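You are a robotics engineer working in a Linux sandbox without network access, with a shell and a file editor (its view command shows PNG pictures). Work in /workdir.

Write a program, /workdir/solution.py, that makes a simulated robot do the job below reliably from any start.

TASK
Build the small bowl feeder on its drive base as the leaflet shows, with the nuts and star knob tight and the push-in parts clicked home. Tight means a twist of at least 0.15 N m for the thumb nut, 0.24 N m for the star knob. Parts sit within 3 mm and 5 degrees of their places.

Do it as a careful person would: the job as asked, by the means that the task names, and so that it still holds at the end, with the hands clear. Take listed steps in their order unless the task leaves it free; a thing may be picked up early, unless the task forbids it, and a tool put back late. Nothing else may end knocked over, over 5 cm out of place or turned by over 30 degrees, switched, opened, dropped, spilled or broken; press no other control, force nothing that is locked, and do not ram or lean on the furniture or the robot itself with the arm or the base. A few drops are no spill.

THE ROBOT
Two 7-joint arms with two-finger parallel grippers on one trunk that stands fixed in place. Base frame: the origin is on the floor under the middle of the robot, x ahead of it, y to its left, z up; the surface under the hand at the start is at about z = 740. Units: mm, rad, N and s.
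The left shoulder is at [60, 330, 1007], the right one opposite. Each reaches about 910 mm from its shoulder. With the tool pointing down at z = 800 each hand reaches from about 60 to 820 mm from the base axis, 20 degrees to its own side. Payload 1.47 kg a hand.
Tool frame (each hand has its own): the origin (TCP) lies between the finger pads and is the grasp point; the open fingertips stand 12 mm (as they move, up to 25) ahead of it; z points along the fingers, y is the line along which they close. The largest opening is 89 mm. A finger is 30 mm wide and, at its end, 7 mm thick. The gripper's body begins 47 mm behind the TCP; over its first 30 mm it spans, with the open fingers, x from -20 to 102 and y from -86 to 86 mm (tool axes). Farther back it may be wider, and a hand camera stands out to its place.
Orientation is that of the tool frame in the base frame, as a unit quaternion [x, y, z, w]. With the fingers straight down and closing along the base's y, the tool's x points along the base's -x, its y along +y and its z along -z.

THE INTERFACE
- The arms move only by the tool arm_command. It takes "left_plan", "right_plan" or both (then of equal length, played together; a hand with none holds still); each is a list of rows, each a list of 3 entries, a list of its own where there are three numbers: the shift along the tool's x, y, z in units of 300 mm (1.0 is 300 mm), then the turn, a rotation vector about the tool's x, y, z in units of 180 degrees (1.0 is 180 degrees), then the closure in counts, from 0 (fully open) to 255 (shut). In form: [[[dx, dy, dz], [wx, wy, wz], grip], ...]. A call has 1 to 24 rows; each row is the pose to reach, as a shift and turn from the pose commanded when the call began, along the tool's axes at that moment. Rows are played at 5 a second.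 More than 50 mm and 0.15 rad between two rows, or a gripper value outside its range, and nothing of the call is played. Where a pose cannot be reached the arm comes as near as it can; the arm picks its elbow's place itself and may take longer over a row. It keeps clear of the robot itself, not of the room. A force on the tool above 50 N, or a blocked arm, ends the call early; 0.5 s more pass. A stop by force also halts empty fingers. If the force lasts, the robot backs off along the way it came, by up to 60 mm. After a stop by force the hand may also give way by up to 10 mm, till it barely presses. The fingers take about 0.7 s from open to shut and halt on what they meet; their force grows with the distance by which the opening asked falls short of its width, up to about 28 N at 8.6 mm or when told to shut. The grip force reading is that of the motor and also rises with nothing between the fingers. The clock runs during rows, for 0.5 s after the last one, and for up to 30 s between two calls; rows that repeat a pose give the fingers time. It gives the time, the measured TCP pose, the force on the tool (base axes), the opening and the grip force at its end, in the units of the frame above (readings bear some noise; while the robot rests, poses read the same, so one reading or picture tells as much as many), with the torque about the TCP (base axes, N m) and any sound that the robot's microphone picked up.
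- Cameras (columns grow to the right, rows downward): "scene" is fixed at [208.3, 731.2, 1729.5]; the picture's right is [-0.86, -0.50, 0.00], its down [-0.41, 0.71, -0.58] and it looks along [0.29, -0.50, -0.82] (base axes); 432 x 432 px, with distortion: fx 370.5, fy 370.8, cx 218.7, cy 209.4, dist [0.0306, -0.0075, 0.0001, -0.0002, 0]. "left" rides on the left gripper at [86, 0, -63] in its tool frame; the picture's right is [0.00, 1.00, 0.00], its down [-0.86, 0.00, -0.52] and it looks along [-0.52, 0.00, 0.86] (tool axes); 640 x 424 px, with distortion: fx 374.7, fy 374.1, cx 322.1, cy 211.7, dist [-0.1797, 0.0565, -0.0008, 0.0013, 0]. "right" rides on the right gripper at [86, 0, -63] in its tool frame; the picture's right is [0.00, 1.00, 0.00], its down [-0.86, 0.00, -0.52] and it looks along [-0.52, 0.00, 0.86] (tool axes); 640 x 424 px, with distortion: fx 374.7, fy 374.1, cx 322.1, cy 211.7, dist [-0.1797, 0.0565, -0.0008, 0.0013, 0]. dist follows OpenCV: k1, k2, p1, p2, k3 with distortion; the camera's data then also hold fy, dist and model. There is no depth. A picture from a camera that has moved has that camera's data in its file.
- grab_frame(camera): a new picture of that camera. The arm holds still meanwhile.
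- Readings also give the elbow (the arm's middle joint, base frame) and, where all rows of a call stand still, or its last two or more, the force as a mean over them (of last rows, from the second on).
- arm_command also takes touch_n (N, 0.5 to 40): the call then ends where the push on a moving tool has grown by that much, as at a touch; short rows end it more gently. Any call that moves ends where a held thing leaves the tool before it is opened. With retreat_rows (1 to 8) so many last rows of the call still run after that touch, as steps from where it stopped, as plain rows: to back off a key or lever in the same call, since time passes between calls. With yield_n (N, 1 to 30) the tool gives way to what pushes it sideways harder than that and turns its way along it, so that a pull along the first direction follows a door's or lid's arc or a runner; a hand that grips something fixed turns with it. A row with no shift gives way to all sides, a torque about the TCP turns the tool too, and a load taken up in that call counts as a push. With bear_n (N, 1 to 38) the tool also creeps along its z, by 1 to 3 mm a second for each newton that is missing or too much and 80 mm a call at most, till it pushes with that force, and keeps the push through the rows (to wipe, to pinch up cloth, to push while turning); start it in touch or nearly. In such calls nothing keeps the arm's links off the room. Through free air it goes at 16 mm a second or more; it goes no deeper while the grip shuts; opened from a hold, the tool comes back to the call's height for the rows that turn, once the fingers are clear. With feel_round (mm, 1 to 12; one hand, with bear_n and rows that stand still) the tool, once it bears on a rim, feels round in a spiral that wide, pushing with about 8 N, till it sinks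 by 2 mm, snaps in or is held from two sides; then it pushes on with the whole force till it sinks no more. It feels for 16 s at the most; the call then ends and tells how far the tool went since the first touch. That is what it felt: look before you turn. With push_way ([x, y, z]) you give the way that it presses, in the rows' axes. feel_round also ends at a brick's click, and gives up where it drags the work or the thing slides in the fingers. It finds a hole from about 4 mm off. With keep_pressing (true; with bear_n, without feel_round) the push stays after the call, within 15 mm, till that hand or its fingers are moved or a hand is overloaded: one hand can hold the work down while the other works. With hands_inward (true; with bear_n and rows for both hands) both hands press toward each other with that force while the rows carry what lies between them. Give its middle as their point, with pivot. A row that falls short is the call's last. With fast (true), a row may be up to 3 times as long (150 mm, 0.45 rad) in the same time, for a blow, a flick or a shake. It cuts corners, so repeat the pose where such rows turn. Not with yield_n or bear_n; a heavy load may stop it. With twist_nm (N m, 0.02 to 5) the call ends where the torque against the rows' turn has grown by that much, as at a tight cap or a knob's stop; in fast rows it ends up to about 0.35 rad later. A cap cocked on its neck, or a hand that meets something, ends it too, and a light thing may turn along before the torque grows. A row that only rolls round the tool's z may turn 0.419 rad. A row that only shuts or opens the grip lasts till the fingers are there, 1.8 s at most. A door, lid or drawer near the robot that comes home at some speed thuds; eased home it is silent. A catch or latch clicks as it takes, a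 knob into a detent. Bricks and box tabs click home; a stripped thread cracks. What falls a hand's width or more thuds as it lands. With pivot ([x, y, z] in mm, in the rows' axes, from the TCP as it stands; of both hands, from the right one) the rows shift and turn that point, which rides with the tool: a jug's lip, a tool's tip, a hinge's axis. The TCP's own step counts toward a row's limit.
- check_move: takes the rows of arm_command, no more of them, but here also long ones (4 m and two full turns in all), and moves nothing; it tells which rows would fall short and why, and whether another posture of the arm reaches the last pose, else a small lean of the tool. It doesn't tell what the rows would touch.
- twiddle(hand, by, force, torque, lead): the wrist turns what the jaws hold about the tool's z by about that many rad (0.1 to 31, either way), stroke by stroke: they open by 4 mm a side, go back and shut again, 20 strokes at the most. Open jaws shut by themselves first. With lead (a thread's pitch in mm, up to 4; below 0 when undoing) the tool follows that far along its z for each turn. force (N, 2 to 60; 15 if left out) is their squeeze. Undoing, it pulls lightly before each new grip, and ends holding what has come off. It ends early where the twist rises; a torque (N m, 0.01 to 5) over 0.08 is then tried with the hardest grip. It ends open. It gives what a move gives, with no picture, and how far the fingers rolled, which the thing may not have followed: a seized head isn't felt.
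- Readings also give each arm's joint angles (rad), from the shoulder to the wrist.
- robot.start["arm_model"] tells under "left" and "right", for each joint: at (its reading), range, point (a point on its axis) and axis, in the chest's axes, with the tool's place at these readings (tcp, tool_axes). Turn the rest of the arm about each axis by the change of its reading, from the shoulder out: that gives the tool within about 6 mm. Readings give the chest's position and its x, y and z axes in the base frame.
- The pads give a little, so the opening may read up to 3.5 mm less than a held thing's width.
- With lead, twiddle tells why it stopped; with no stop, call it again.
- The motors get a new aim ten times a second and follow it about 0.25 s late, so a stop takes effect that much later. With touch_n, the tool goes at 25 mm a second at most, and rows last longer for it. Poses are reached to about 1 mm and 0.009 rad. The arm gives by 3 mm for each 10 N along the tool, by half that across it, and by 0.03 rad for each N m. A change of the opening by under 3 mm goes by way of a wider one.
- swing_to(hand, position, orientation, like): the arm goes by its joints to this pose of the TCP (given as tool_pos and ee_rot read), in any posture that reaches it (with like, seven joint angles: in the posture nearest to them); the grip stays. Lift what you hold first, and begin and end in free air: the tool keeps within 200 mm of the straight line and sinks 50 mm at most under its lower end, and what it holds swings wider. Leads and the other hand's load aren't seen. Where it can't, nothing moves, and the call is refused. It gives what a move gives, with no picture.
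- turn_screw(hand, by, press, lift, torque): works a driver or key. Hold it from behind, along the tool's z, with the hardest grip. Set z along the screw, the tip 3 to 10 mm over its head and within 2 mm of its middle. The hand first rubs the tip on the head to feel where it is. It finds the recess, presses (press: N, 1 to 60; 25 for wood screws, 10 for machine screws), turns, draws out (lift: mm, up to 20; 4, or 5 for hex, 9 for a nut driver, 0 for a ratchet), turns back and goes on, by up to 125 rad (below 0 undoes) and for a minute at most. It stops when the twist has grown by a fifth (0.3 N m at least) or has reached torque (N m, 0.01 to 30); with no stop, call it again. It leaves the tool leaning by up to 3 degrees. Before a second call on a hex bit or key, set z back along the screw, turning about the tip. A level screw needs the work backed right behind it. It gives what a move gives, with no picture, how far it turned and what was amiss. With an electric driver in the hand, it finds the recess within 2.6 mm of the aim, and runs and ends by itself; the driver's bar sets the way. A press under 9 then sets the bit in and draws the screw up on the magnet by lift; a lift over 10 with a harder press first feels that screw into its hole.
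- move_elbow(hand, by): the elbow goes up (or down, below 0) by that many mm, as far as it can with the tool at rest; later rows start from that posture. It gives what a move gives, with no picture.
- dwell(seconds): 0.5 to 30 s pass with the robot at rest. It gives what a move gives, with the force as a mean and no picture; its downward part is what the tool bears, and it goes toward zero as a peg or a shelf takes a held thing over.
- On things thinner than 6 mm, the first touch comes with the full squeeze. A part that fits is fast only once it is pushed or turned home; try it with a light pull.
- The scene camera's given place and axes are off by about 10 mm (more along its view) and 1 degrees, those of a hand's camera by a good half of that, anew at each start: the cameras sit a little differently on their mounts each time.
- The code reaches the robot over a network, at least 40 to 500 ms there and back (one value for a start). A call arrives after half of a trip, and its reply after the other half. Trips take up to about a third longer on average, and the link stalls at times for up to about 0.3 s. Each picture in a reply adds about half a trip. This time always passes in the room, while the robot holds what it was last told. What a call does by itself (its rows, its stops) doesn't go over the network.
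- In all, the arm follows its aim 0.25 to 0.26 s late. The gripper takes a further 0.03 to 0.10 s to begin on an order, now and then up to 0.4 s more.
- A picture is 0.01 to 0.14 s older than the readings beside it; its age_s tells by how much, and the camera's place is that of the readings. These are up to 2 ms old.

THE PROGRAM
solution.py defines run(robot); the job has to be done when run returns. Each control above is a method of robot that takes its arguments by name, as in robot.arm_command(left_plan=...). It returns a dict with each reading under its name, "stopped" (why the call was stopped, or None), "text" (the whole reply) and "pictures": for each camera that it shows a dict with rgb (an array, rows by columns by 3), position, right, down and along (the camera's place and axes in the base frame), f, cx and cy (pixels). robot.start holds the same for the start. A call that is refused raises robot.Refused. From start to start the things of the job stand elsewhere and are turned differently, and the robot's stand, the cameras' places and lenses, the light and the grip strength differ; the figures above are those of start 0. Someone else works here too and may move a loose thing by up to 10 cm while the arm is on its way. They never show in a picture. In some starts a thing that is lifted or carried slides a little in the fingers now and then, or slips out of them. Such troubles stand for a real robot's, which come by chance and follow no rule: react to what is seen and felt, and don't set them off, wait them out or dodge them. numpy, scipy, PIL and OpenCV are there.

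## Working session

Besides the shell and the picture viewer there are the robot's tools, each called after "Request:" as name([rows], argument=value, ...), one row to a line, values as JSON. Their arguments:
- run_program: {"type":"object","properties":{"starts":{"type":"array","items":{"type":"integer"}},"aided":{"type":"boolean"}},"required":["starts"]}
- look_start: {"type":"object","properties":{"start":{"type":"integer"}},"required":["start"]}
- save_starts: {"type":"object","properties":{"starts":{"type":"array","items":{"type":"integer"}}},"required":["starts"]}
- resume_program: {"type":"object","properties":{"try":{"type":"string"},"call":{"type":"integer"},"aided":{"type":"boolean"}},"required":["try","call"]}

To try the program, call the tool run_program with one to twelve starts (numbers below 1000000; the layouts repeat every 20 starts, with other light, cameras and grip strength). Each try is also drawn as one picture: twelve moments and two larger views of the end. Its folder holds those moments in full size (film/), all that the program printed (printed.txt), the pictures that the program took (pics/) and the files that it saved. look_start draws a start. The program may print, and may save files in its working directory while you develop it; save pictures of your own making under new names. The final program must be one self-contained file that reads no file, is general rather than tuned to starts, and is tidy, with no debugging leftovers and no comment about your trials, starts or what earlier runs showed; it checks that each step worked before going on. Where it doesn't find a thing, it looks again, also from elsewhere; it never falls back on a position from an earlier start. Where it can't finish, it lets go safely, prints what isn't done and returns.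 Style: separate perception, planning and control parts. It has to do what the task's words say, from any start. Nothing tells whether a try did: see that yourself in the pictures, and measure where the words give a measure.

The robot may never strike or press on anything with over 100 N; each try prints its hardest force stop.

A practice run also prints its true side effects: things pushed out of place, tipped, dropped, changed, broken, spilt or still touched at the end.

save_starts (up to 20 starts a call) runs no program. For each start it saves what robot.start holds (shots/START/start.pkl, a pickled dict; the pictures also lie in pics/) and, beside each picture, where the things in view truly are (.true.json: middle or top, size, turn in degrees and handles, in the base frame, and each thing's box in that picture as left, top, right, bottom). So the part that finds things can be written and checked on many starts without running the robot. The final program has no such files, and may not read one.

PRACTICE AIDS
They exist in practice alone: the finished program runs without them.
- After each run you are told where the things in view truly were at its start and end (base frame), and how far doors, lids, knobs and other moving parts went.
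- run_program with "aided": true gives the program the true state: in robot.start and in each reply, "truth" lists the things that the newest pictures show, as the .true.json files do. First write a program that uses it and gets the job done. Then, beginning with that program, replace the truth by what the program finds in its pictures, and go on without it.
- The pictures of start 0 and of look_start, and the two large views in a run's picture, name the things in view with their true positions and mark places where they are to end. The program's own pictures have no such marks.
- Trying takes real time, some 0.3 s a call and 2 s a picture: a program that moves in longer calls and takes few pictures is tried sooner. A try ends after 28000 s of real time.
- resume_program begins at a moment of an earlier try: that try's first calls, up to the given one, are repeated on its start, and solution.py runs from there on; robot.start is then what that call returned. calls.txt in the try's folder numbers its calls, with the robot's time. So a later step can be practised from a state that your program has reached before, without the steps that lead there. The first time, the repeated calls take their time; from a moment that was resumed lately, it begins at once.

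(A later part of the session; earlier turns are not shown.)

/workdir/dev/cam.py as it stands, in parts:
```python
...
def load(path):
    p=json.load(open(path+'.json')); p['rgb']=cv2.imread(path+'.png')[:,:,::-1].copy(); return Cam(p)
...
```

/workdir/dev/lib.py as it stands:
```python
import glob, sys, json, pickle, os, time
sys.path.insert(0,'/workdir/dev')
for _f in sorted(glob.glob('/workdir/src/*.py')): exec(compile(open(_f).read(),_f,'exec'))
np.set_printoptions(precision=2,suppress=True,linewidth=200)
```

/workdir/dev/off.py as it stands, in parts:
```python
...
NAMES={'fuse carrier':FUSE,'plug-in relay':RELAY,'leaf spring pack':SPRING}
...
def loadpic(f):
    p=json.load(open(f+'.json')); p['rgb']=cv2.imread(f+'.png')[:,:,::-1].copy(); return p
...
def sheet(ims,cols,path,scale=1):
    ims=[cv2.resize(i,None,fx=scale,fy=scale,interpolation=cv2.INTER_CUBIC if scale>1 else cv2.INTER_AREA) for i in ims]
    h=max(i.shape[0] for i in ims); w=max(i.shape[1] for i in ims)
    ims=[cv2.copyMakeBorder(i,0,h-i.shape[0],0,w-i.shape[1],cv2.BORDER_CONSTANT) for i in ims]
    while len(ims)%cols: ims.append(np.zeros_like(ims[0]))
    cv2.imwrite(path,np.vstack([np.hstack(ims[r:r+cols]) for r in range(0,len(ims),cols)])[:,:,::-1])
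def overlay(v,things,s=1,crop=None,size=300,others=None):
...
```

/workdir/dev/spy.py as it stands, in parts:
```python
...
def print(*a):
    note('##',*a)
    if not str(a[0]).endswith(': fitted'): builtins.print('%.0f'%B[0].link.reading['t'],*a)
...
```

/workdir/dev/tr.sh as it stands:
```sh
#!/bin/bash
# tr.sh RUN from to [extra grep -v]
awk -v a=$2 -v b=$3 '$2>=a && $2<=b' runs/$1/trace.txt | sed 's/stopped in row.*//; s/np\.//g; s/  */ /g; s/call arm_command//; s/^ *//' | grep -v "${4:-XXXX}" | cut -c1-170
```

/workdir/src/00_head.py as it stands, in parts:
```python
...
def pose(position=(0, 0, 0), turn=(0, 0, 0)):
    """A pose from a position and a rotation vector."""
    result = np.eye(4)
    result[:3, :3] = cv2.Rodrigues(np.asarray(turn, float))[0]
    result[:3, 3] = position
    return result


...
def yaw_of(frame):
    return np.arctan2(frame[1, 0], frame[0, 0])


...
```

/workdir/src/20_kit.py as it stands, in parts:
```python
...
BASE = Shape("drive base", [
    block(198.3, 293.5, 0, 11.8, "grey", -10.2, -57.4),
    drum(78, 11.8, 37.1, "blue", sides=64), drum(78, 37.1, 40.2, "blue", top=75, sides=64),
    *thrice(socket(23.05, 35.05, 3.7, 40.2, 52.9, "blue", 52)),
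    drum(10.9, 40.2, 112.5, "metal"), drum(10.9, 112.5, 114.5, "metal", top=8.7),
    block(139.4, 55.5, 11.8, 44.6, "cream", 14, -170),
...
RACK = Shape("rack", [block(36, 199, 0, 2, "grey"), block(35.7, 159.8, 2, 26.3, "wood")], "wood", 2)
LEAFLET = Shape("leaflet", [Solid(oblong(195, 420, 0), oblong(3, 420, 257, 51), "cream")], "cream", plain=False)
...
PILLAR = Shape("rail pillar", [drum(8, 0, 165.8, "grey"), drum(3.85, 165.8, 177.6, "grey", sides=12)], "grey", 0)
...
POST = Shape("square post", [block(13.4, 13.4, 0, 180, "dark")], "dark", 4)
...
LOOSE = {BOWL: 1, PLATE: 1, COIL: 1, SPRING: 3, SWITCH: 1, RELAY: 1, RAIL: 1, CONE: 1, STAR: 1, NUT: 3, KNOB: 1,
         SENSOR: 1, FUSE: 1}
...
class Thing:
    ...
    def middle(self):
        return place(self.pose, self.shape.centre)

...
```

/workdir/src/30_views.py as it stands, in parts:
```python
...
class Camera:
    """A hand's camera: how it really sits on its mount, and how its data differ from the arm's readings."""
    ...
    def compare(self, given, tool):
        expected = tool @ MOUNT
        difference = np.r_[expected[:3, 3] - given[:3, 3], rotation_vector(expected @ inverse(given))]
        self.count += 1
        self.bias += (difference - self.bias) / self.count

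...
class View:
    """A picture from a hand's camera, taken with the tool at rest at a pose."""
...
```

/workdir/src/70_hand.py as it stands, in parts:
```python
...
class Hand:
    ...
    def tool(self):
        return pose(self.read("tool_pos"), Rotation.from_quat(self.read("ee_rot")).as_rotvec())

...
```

```bash
cd /workdir && cat dev/off.py; ls runs/017_start2/pics | head -8; ls runs/017_start2/pics | wc -l; python -c "
import pickle;m=pickle.load(open('runs/017_start2/meta.pkl','rb'));print(m[58].keys());print(m[58]['truth'][:3]); print(m[58]['offs'])"
```

```text
from lib import *
NAMES={'fuse carrier':FUSE,'plug-in relay':RELAY,'leaf spring pack':SPRING}
for s in [*LOOSE,PILLAR,POST]: NAMES[s.name]=s
def loadpic(f):
    p=json.load(open(f+'.json')); p['rgb']=cv2.imread(f+'.png')[:,:,::-1].copy(); return p
def loadviews(d):
    log=json.load(open(d+'/log.json'))
    fs=[f[:-4] for f in sorted(glob.glob(d+'/pics/*.png')) if not os.path.basename(f).startswith('000')]
    cams={'left':Camera(),'right':Camera()}; out=[]; truth={}
    for f,l in zip(fs,log):
        v=View(loadpic(f),cams[l['hand']],pose(l[l['hand']+'_tool_pos'],Rotation.from_quat(l[l['hand']+'_ee_rot']).as_rotvec()),l[l['hand']+'_gripper_width']); v.tag=l['tag']; v.hand=l['hand']; v.log=l; out.append(v)
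        for t in l['truth'] or []: truth[(t['name'],tuple(t['centre']))]=t
    return out,cams,list(truth.values())
def sheet(ims,cols,path,scale=1):
    ims=[cv2.resize(i,None,fx=scale,fy=scale,interpolation=cv2.INTER_CUBIC if scale>1 else cv2.INTER_AREA) for i in ims]
    h=max(i.shape[0] for i in ims); w=max(i.shape[1] for i in ims)
    ims=[cv2.copyMakeBorder(i,0,h-i.shape[0],0,w-i.shape[1],cv2.BORDER_CONSTANT) for i in ims]
    while len(ims)%cols: ims.append(np.zeros_like(ims[0]))
    cv2.imwrite(path,np.vstack([np.hstack(ims[r:r+cols]) for r in range(0,len(ims),cols)])[:,:,::-1])
def overlay(v,things,s=1,crop=None,size=300,others=None):
    uv=[v.project(edge_points(t,v,[o for o in (others if others is not None else things) if o is not t])[0]) for t in things]
    uv=np.vstack(uv+[np.zeros((0,2))])
    M=np.array([[s,0,0],[0,s,0.]]); shape=tuple((v.size*s).astype(int))
    if crop is not None:
        c=v.project(place(crop.pose,crop.shape.corners)); c=np.clip(c,0,v.size); m=(c.min(0)+c.max(0))/2; s=size/((c.max(0)-c.min(0)).max()+24)
        M=np.array([[s,0,size/2-m[0]*s],[0,s,size/2-m[1]*s]]); shape=(size,size)
    im=cv2.warpAffine((255*(v.rgb/255.)**.75).astype('u1'),M,shape,flags=cv2.INTER_CUBIC)
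    for p in uv*s+M[:,2]: cv2.circle(im,tuple(np.round(p*16).astype(int)),12,(255,0,255),-1,cv2.LINE_AA,4)
    return im
RUNS=['runs/006_start1']+sorted(glob.glob('runs/007_*'))
000_left.json
000_left.png
000_right.json
000_right.png
000_scene.json
000_scene.png
005_left.json
005_left.png
280
dict_keys(['hand', 'tool', 'opening', 'load', 'call', 'truth', 'table', 'things', 'offs'])
[{'name': 'magnet coil', 'centre': [480.0, 55.0, 808.0], 'size': [48.0, 46.0, 56.0], 'yaw': -60.0, 'tilt': 0, 'foot_top_z': [780.0, 836.0]}, {'name': 'leaf spring pack', 'centre': [263.0, 256.0, 788.0], 'size': [35.0, 22.0, 97.0], 'yaw': -117.0, 'tilt': 0, 'foot_top_z': [740.0, 837.0]}, {'name': 'leaf spring pack', 'centre': [290.0, 69.0, 788.0], 'size': [35.0, 22.0, 97.0], 'yaw': -165.0, 'tilt': 0, 'foot_top_z': [740.0, 837.0]}]
{'left': array([[ 9.99990269e-01,  4.00437006e-03,  1.85124378e-03,
         4.38955011e+00],
       [-4.00721270e-03,  9.99990794e-01,  1.53438002e-03,
        -2.36865072e+00],
       [-1.84508251e-03, -1.54178342e-03,  9.99997109e-01,
        -6.53247192e+00],
       [ 0.00000000e+00,  0.00000000e+00,  0.00000000e+00,
         1.00000000e+00]]), 'right': array([[ 9.99993971e-01, -2.89038347e-03, -1.92469522e-03,
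        -3.68718526e+00],
       [ 2.88422125e-03,  9.99990731e-01, -3.19677413e-03,
        -3.52984557e+00],
       [ 1.93391728e-03,  3.19120361e-03,  9.99993038e-01,
        -1.35234016e+00],
       [ 0.00000000e+00,  0.00000000e+00,  0.00000000e+00,
         1.00000000e+00]])}
```

```bash
cd /workdir && cat >> dev/off.py <<'E'
BYNAME={s.name:s for s in [*LOOSE,PILLAR,POST,BASE,RACK,LEAFLET]}
class Run:
    """pictures of a run with the program's state; r[n] is picture n (1-based, as in trace)"""
    def __init__(s,name):
        s.d='/workdir/runs/'+name; s.meta=pickle.load(open(s.d+'/meta.pkl','rb'))
        s.fs=[f[:-4] for f in sorted(glob.glob(s.d+'/pics/*.png'),key=lambda f:int(os.path.basename(f).split('_')[0])) if not os.path.basename(f).startswith('000')]
        s.cams={'left':Camera(),'right':Camera()}; s.v={}
        for k,(f,m) in enumerate(zip(s.fs,s.meta)):
            p=json.load(open(f+'.json')); ax=np.transpose([p['right'],p['down'],p['along']])
            s.cams[m['hand']].compare(pose(p['position'],Rotation.from_matrix(ax).as_rotvec()),m['tool'])
        for h in s.cams: s.cams[h].offset=s.meta[-1]['offs'][h]
    def __len__(s): return len(s.meta)
    def __getitem__(s,n):
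        if n not in s.v:
            m=s.meta[n-1]; v=View(loadpic(s.fs[n-1]),s.cams[m['hand']],m['tool'],m['opening']); v.m=m; v.hand=m['hand']
            v.things=[Thing(BYNAME[a],b,fitted=c,lost=d) for a,b,c,d in m['things'] if a in BYNAME]
            v.load=m['load'] and Thing(BYNAME[m['load'][0]],m['load'][1]); v.held=v.load and Thing(v.load.shape,v.tool@v.load.pose)
            s.v[n]=v
        return s.v[n]
E
head -5 dev/lib.py; grep -n pickle dev/lib.py || sed -i '1i import pickle' dev/lib.py
cd dev && python - <<'E'
from off import *
r=Run('017_start2')
ims=[]
for n in (59,62,66,72,76,83):
    v=r[n]; ims.append(overlay(v,[v.held],crop=v.held,size=420))
    print(n,[(t['name'],t['centre'],t['yaw'],t['tilt']) for t in v.m['truth'] if NAMES.get(t['name']) is v.held.shape and t['centre'][2]>830], v.held.middle.round(1), np.degrees(yaw_of(v.held.pose)).round(1))
sheet(ims,3,'../v/a.png')
E
```

```text
import glob, sys, json, pickle, os, time
sys.path.insert(0,'/workdir/dev')
for _f in sorted(glob.glob('/workdir/src/*.py')): exec(compile(open(_f).read(),_f,'exec'))
np.set_printoptions(precision=2,suppress=True,linewidth=200)
1:import glob, sys, json, pickle, os, time
59 [('leaf spring pack', [532.0, 52.0, 853.0], -90.0, 0)] [531.8  55.2 853.9] -90.1
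62 [('leaf spring pack', [459.0, 104.0, 842.0], 30.0, 1)] [453.5 101.3 855.7] 30.1
66 [('leaf spring pack', [456.0, 101.0, 855.0], 30.0, 0)] [455.8 101.5 854.5] 30.2
72 [('armature plate', [479.0, 45.0, 921.0], 155.0, 0)] [475.4  67.8 922.5] 112.4
76 [('armature plate', [470.0, 59.0, 915.0], 39.0, 0)] [492.7  52.2 926.6] -7.6
83 [('armature plate', [479.0, 44.0, 923.0], 150.0, 0)] [475.5  65.8 923.4] 112.5
```

View /workdir/v/a.png

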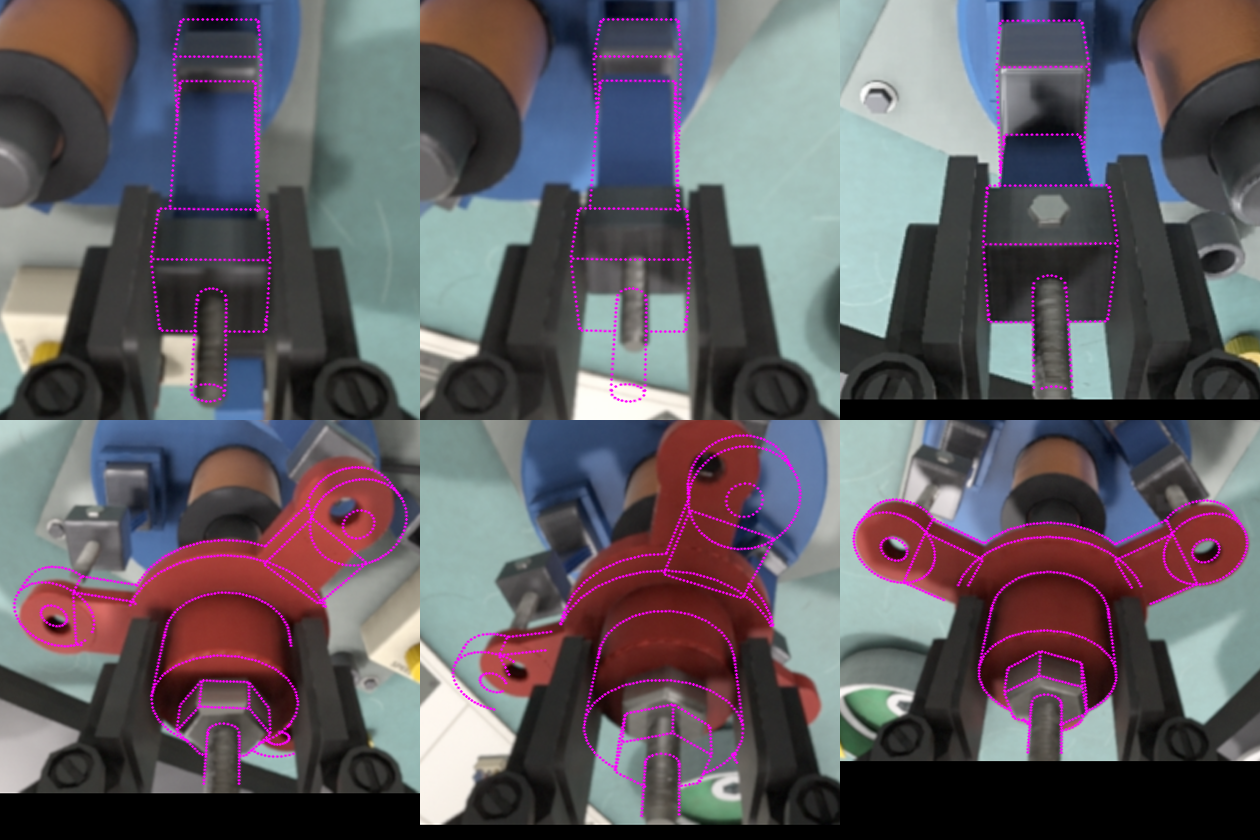

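```bash
cd /workdir && dev/tr.sh 017_start5 404 760 "seated\|height\|fitted\|feel 3" | head -60; echo; dev/tr.sh 017_start2 2900 3040 "seated\|height\|fitted"
```

```text
269 404 ## relay: the relay did not find its seat; setting it down
271 409 held pic 27 [ 0. 0. -0.] [-0. 0. 0.] 0.26 736
272 412 feel 2.5 [ 129.6 -200.4 -43.4] F [-0.1, -0.3, 0.5] w 22.0 
275 414 set down [ 667.3 -265.1 -0. ] tilt 0 yaw 90 0.56 
275 414 pick relay [ 667.3 -265.1 -0. ] tilt 0 yaw 90 right cost 1.5 grip 0.0 lean 0 -> 0 to [538.1 -64.7 45.6] tilt 0 yaw -0
277 420 confirm relay pic 29 [ 0.6 -0.3 -0. ] 0.57
278 423 feel 5 [ 130.5 -200.3 -45.2] F [0.3, -1.4, -0.3] w 36.9 
282 427 gripped 28.2
284 431 held pic 30 [ 0. -0.1 25.8] [0. 0. 0.] 0.37 663
289 438 feel 8 [-0.4 -0.9 -4.6] F [-0.3, 0.1, -0.4] w 28.2 
290 438 feel 12 [-0.7 -0. -5.8] F [0.3, 0.1, 0.0] w 28.2 
291 439 feel 16 [-0.9 0.1 -6.9] F [0.0, -0.7, 0.6] w 28.2 
292 440 feel 20 [-0.3 -0.9 -7.9] F [0.8, 0.1, 0.7] w 28.2 
295 442 inspect [-0. 2.5 0. ] angle 5.6 (True_, False_) 
301 458 feel 12 [ 0.3 -0. -4.3] F [1.1, -0.1, 1.8] w 0.0 
302 459 feel 20 [ 0.7 -0.1 -4.7] F [0.6, -0.1, 7.5] w 0.0 
304 462 ## relay: the right arm did not get through: out of reach; trying again
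307 468 feel 12 [ 1. 0.5 -4.6] F [-0.3, -0.5, 2.5] w 0.0 
308 470 feel 20 [ 1.1 0.5 -4.7] F [-0.4, -0.8, 7.3] w 0.0 
310 472 ## relay: the right arm did not get through: out of reach; trying again
313 480 feel 12 [-0.5 -0.1 -4.4] F [0.9, 1.1, -0.6] w 0.0 
314 481 feel 20 [ 0.4 -0.3 -4.8] F [-1.3, -3.6, 7.2] w 0.0 
316 484 ## relay: the right arm did not get through: out of reach; trying again
319 491 feel 12 [ 1.6 -0. -4.9] F [1.9, -0.1, 2.6] w 0.0 
320 492 feel 20 [ 1.6 -0.1 -5. ] F [-1.5, -0.9, 7.8] w 0.0 
322 495 ## relay: the right arm did not get through: out of reach; trying again
325 502 feel 12 [ 0.3 1.3 -4.7] F [-0.3, 0.3, 0.6] w 0.0 
326 503 feel 20 [ 0.3 1.4 -4.8] F [-0.2, -1.3, 6.9] w 0.0 
328 506 ## relay: the right arm did not get through: out of reach; trying again
331 513 feel 12 [ 0.1 0.4 -4.8] F [0.7, 0.0, 2.7] w 0.0 
332 514 feel 20 [ 0.1 0.4 -4.9] F [0.0, -2.1, 6.2] w 0.0 
336 519 inspect [-0.1 0.9 -8.3] angle 5.1 (False_, False_) 
336 519 pick relay [537.9 -63.8 37.3] tilt 0 yaw 5 right cost 4.2 grip 1.6 lean 0 -> 0 to [ 668. -264. 0.] tilt 0 yaw 150
338 549 confirm relay pic 33 [ 2.3 -1.2 0. ] 0.31
341 553 ## relay: the fingers met something on their way in; trying again
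341 553 pick relay [540.3 -65. 37.3] tilt 0 yaw 5 right cost 5.5 grip 1.2 lean 0 -> 0 to [ 668. -264. 0.] tilt 0 yaw -60
343 587 ## relay: the relay is not where it was; trying again
343 587 relocate relay pic 35 [540.3 -65. 37.3] tilt 0 yaw 5
350 608 identify relay [537. -62.8 66.3] tilt 96 yaw 178 0.60
350 608 identify relay [492.1 118.5 67.2] tilt 72 yaw -43 0.31
350 608 identify relay [435. 63. 0.] tilt 0 yaw 79 0.00
350 608 identify relay [492.1 118.5 62.4] tilt 66 yaw -43 0.31
350 608 identify relay [474.5 42.5 0. ] tilt 0 yaw 117 0.02
359 645 identify relay [537.8 -63. 65.9] tilt 93 yaw 174 0.61
359 645 relocated relay [537.8 -63. 65.9] tilt 93 yaw 174 pic 40
359 645 pick relay [537.8 -63. 65.9] tilt 93 yaw 174 left cost 11.0 grip 0.0 lean 33 -> -60 to [ 648. -124. 0.] tilt 0 yaw 90
364 683 confirm relay pic 41 [ 0.1 0.1 -0. ] 0.74
370 691 gripped 27.7
373 697 held pic 42 [-3.8 -0. 2.2] [ 0. -0. -0.] 0.43 626
377 702 set down [ 649. -122.4 -0. ] tilt 0 yaw 92 0.65 
377 702 pick relay [ 649. -122.4 -0. ] tilt 0 yaw 92 right cost 2.3 grip 0.0 lean 0 -> 0 to [538.1 -64.7 45.6] tilt 0 yaw 180
383 720 confirm relay pic 44 [ 0.2 0.1 -0. ] 0.56
388 727 gripped 28.0
390 731 held pic 45 [0.1 0. 7. ] [-0. 0. 0.] 0.38 758
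395 738 feel 8 [-1.2 0.1 -1. ] F [-2.8, -1.7, 0.4] w 28.0 
396 739 feel 12 [-1.3 0.1 -1.3] F [-4.4, -2.9, 6.5] w 28.0 
397 740 feel 16 [-1.2 -0. -3.4] F [-7.3, -5.5, 14.5] w 28.0 
398 742  snap 
398 742 feel 20 [-1.1 -0.1 -6.8] F [-6.3, -4.0, 16.0] w 28.0 latched
401 745 inspect [-0.4 0.2 0. ] angle 1.2 (True_, True_) latched

1495 2904  snap 
1495 2904 feel 3 [-0.7 0.3 -0.3] F [-0.4, -0.1, 1.3] w 11.7 latched
1496 2906 feel 8 [-0.5 0.3 -0.3] F [-2.4, -0.7, 5.5] w 11.7 latched
1499 2908 inspect [ 0.3 0.9 -0. ] angle 2.1 (True_, True_) latched
1499 2908 pick square post [ 565.1 -369.8 4. ] tilt 0 yaw -0 right cost 0.1 grip 0.0 lean 0 -> 0 to [514.9 -49.8 12. ] tilt 0 yaw 90
1501 2913 confirm square post pic 130 [ 0.1 -0.4 0. ] 0.84
1506 2921 gripped 13.7
1509 2928 held pic 131 [-0. -0. -1.7] [ 0. -0. 0.] 0.47 535
1513 2934 feel 3 [ 0.2 1.1 11.4] F [-0.2, -0.7, -0.8] w 13.7 
1514 2936 feel 3 [0.1 0.9 1.8] F [-0.3, 0.5, 0.9] w 13.7 
1515 2937 feel 8 [1. 0.2 1.5] F [0.1, -0.5, -0.3] w 13.7 
1516 2939 feel 12 [1.3 0.5 1.4] F [-1.8, -0.3, 11.1] w 13.7 
1517 2941 feel 16 [ 2.8 1.6 -0.1] F [-4.3, -1.0, 20.6] w 13.7 
1519 2944 ## square post: the right arm did not get through: out of reach; trying again
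1519 2944 pick square post [517.2 -46. 11.9] tilt 1 yaw 90 left cost 0.0 grip 0.0 lean 1 -> 0 to [514.9 -49.8 12. ] tilt 0 yaw 90
1524 2958 confirm square post pic 132 [-2.2 -0.7 -0.1] 0.36
1530 2967 gripped 13.5
1532 2972 held pic 133 [-0. 0. 0.5] [-0. 0. -0.] 0.28 537
1536 2977 feel 3 [-0. -0.4 31.4] F [-0.6, 0.5, -0.2] w 13.5 
1541 2983 feel 3 [ 0.9 -0.6 31.4] F [0.3, 0.1, 0.8] w 13.5 
1546 2989 feel 3 [ 0.4 1.1 13. ] F [0.0, 0.2, -1.4] w 13.5 
1547 2991 feel 3 [0.2 0.7 0.7] F [-0.7, -0.1, 0.6] w 13.5 
1548 2992 feel 8 [0.1 0.7 0.7] F [-1.0, 0.9, 6.8] w 13.5 
1551 2995 inspect [-0.9 0. 0. ] angle 1.6 (True_, True_) 
1551 2995 pick level switch [ 456.5 -252.8 0. ] tilt 0 yaw 117 right cost 0.2 grip 0.0 lean 0 -> 0 to [514.5 -49.7 170. ] tilt 0 yaw 88
1554 3005 confirm level switch pic 135 [-0.1 0.1 -0. ] 0.70
1559 3013 gripped 27.6
1561 3018 held pic 136 [-0. 0. 0.1] [-0. -0. -0.] 0.57 1832
1565 3024 feel 3 [-0.3 -0.8 0.2] F [-0.3, 0.6, 2.3] w 27.6 
1566 3026 feel 8 [ 0.4 -0.2 0.2] F [-0.4, 0.3, 9.0] w 27.6 
1569 3029 inspect [ 0.9 -0.1 0. ] angle 1.4 (True_, True_) 
1570 3034 ## The feeder is built.
```

```bash
cd /workdir && dev/tr.sh 017_start5 1370 1760 "seated\|height\|fitted" | head -70; echo; dev/tr.sh 017_start2 2400 2600 "seated\|height\|fitted"
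```

```text
613 1373 call twiddle None the twist at the wrist rose to the torque asked for 0.384
615 1374 inspect [-0.5 -0.1 0. ] angle 0.0 (True_, True_) 
615 1374 pick thumb nut [ 400.4 -442. -0. ] tilt 0 yaw 3 right cost 0.0 grip 0.0 lean 0 -> 0 to [447.8 63.7 124.1] tilt 0 yaw -166
617 1382 confirm thumb nut pic 73 [-0.4 0.4 0. ] 0.75
622 1389 gripped 21.3
623 1394  thud 
623 1394 ## thumb nut: the thumb nut slipped out of the fingers; trying again
623 1394 relocate thumb nut pic 74 [457.4 -47.6 109.2] tilt 0 yaw 180
629 1409 identify thumb nut [ 235.8 -143.9 15.4] tilt 179 yaw -23 0.75
629 1409 identify thumb nut [ 496.6 -241.2 61.5] tilt 50 yaw 21 0.39
629 1409 identify thumb nut [489.9 131.9 71.5] tilt 118 yaw -29 0.38
629 1409 identify thumb nut [445.5 -63.5 51.1] tilt 84 yaw 39 0.38
629 1409 identify thumb nut [ 557.5 -190.1 0. ] tilt 0 yaw 0 0.17
638 1448 identify thumb nut [ 235.7 -144. 15.6] tilt 180 yaw -57 0.69
638 1448 relocated thumb nut [ 235.7 -144. 15.6] tilt 180 yaw -57 pic 79
638 1448 pick thumb nut [ 235.7 -144. 15.6] tilt 180 yaw -57 left cost 37.7 grip 3.8 lean -45 -> 30 to [ 420.8 -204. 19.2] tilt 105 yaw 180
643 1476 confirm thumb nut pic 80 [ 0.5 0.4 -0. ] 0.83
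649 1484 gripped 21.9
651 1488 held pic 81 [0.1 0. 0.2] [-0. -0. -0.] 0.66 574
655 1493 set down [ 429.4 -207.3 0. ] tilt 0 yaw -180 0.13 lost
655 1493 relocate thumb nut pic 83 [ 429.4 -207.3 0. ] tilt 0 yaw -180
670 1526 identify thumb nut [ 416.6 -197.1 9.8] tilt 89 yaw -93 0.71
670 1526 identify thumb nut [ 574.7 -267.9 0. ] tilt 0 yaw 0 0.36
670 1526 identify thumb nut [ 557.5 -327. 0. ] tilt 0 yaw -0 0.04
670 1526 identify thumb nut [ 473.1 -179.7 102.9] tilt 10 yaw 180 0.05
670 1526 identify thumb nut [ 347.4 -131.9 199.7] tilt 3 yaw 180 -0.04
677 1563 identify thumb nut [ 416.6 -197.4 10.2] tilt 90 yaw -91 0.69
677 1563 relocated thumb nut [ 416.6 -197.4 10.2] tilt 90 yaw -91 pic 88
677 1563 pick thumb nut [ 416.6 -197.4 10.2] tilt 90 yaw -91 left cost 12.7 grip 0.0 lean 15 -> -60 to [ 426.3 -203. 7.8] tilt 15 yaw 150
680 1594 confirm thumb nut pic 89 [-0.6 -0.2 0. ] 0.64
686 1602 gripped 22.0
688 1605 held pic 90 [-1.5 -0. 0.9] [0. 0. 0.] 0.45 416
692 1610 set down [ 423.8 -202.8 -0. ] tilt 0 yaw 150 0.79 
692 1610 pick thumb nut [ 423.8 -202.8 -0. ] tilt 0 yaw 150 right cost 0.0 grip 0.0 lean 0 -> 0 to [447.8 63.7 124.1] tilt 0 yaw -91
698 1634 confirm thumb nut pic 92 [ 0.6 -0.4 -0. ] 0.72
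703 1641 gripped 21.2
705 1646 held pic 93 [-0. 0. 2.2] [-0. 0. 0.] 0.60 402
709 1652 feel 3 [-0.1 -0.1 6.2] F [0.5, -0.6, 0.4] w 20.8 
712 1654 inspect [-0.3 0.5 6.1] angle 0.0 (True_, False_) 
720 1727 call twiddle None 18.5

1340 2402 held pic 101 [-0. -0. 0.2] [-0. -0. 0.] 0.58 1247
1344 2407 feel 3 [0.6 0.2 9.9] F [-0.4, -0.6, -0.9] w 49.7 
1345 2409 feel 3 [ 0.3 0.1 -0.1] F [-0.8, -1.0, 1.6] w 49.7 
1346 2410 feel 8 [ 0.8 0.6 -0.1] F [-1.6, -1.6, 9.4] w 49.7 
1349 2413 inspect [ 0.2 -0.3 -0. ] angle 0.0 (True_, True_) 
1349 2413 pick star knob [ 300.7 -494.1 -0. ] tilt 0 yaw 85 right cost 0.1 grip 0.0 lean 0 -> 0 to [479.9 54.4 169.8] tilt 0 yaw -60
1352 2422 confirm star knob pic 103 [ 0.4 0.1 -0. ] 0.53
1358 2432 gripped 36.1
1359 2435  None 
1359 2435 ## star knob: the star knob slipped out of the fingers; trying again
1359 2435 relocate star knob pic 104 [ 371.5 -250.5 17.7] tilt 0 yaw -106
1367 2455 identify star knob [ 330.1 -337.5 -0.7] tilt 0 yaw 163 0.62
1367 2455 identify star knob [522. -57.4 15.8] tilt 46 yaw -116 0.22
1367 2455 identify star knob [523.7 -70.6 0. ] tilt 0 yaw -4 0.36
1367 2455 identify star knob [ 480.1 -121. -7.6] tilt 12 yaw 0 0.55
1367 2455 identify star knob [ 427.2 -274.5 185. ] tilt 171 yaw -6 0.01
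1367 2455 relocated star knob [ 330.1 -337.5 -0.7] tilt 0 yaw 163 pic 106
1367 2455 pick star knob [ 330.1 -337.5 -0.7] tilt 0 yaw 163 right cost 0.1 grip 0.0 lean 0 -> 0 to [479.9 54.4 169.8] tilt 0 yaw -180
1370 2483 confirm star knob pic 107 [-0.1 0. 0. ] 0.54
1375 2492 gripped 35.9
1376 2495  None 
1376 2495 ## star knob: the star knob slipped out of the fingers; trying again
1376 2495 relocate star knob pic 108 [ 336.7 -128.7 59.8] tilt 0 yaw 172
1383 2510 identify star knob [ 318.4 -175.8 -0.5] tilt 0 yaw 36 0.54
1383 2510 identify star knob [555.1 -81.9 -6.7] tilt 51 yaw -100 0.47
1383 2510 identify star knob [528.2 -32.3 -6.5] tilt 25 yaw 94 0.48
1383 2510 identify star knob [385.6 86.2 140.7] tilt 44 yaw -107 0.27
1383 2510 identify star knob [ 465.5 -132.6 -5.9] tilt 1 yaw -0 0.38
1392 2553 identify star knob [ 318.4 -175.7 -0.5] tilt 0 yaw 157 0.51
1392 2553 relocated star knob [ 318.4 -175.7 -0.5] tilt 0 yaw 157 pic 113
1392 2553 pick star knob [ 318.4 -175.7 -0.5] tilt 0 yaw 157 left cost 0.0 grip 0.0 lean 0 -> 0 to [479.9 54.4 169.8] tilt 0 yaw 120
1395 2572 confirm star knob pic 114 [-0.2 0.3 0. ] 0.57
1400 2581 gripped 36.0
1403 2587 held pic 115 [ 0. -0. -1.3] [ 0. 0. -0.] 0.21 1107
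1407 2593 feel 3 [-0.2 0.1 6.9] F [-0.5, 0.5, 0.7] w 36.0 
1410 2595 inspect [-0. -0.9 8. ] angle 0.8 (True_, False_) 
```

```bash
cd /workdir && ls v pics dev | head -120 | tr '\n' ' '
```

```text
dev: all.py all2.py ba.py ba4.pkl base.pkl boot.py build.py cal2.py cal3.py cam.py data.py e1.py e10.py e11.py e12.py e2.py e3.py e4.py e5.py e6.py e7.py e8.py e9.py fitdims.py lib.py m_base.py m_parts.py mk.py mot.py off.py pics.py scene.py spy.py src_old stats.py t.py t2.py t3.py t4.py tp.py tr.sh x5.pkl xl.py xlib.py  pics:  v: a.png b.png la.png lb.png lc.png leaf0.png leaf1.png leaf10.png leaf11.png leaf12.png leaf13.png leaf2.png leaf3.png leaf4.png leaf5.png leaf6.png leaf7.png leaf8.png leaf9.png leaf_all.png s0.png s0_left.png s0_right.png s0_scene.png s1.png s2.png s3.png s4.png s5.png s6.png scenes0.png scenes1.png 
```

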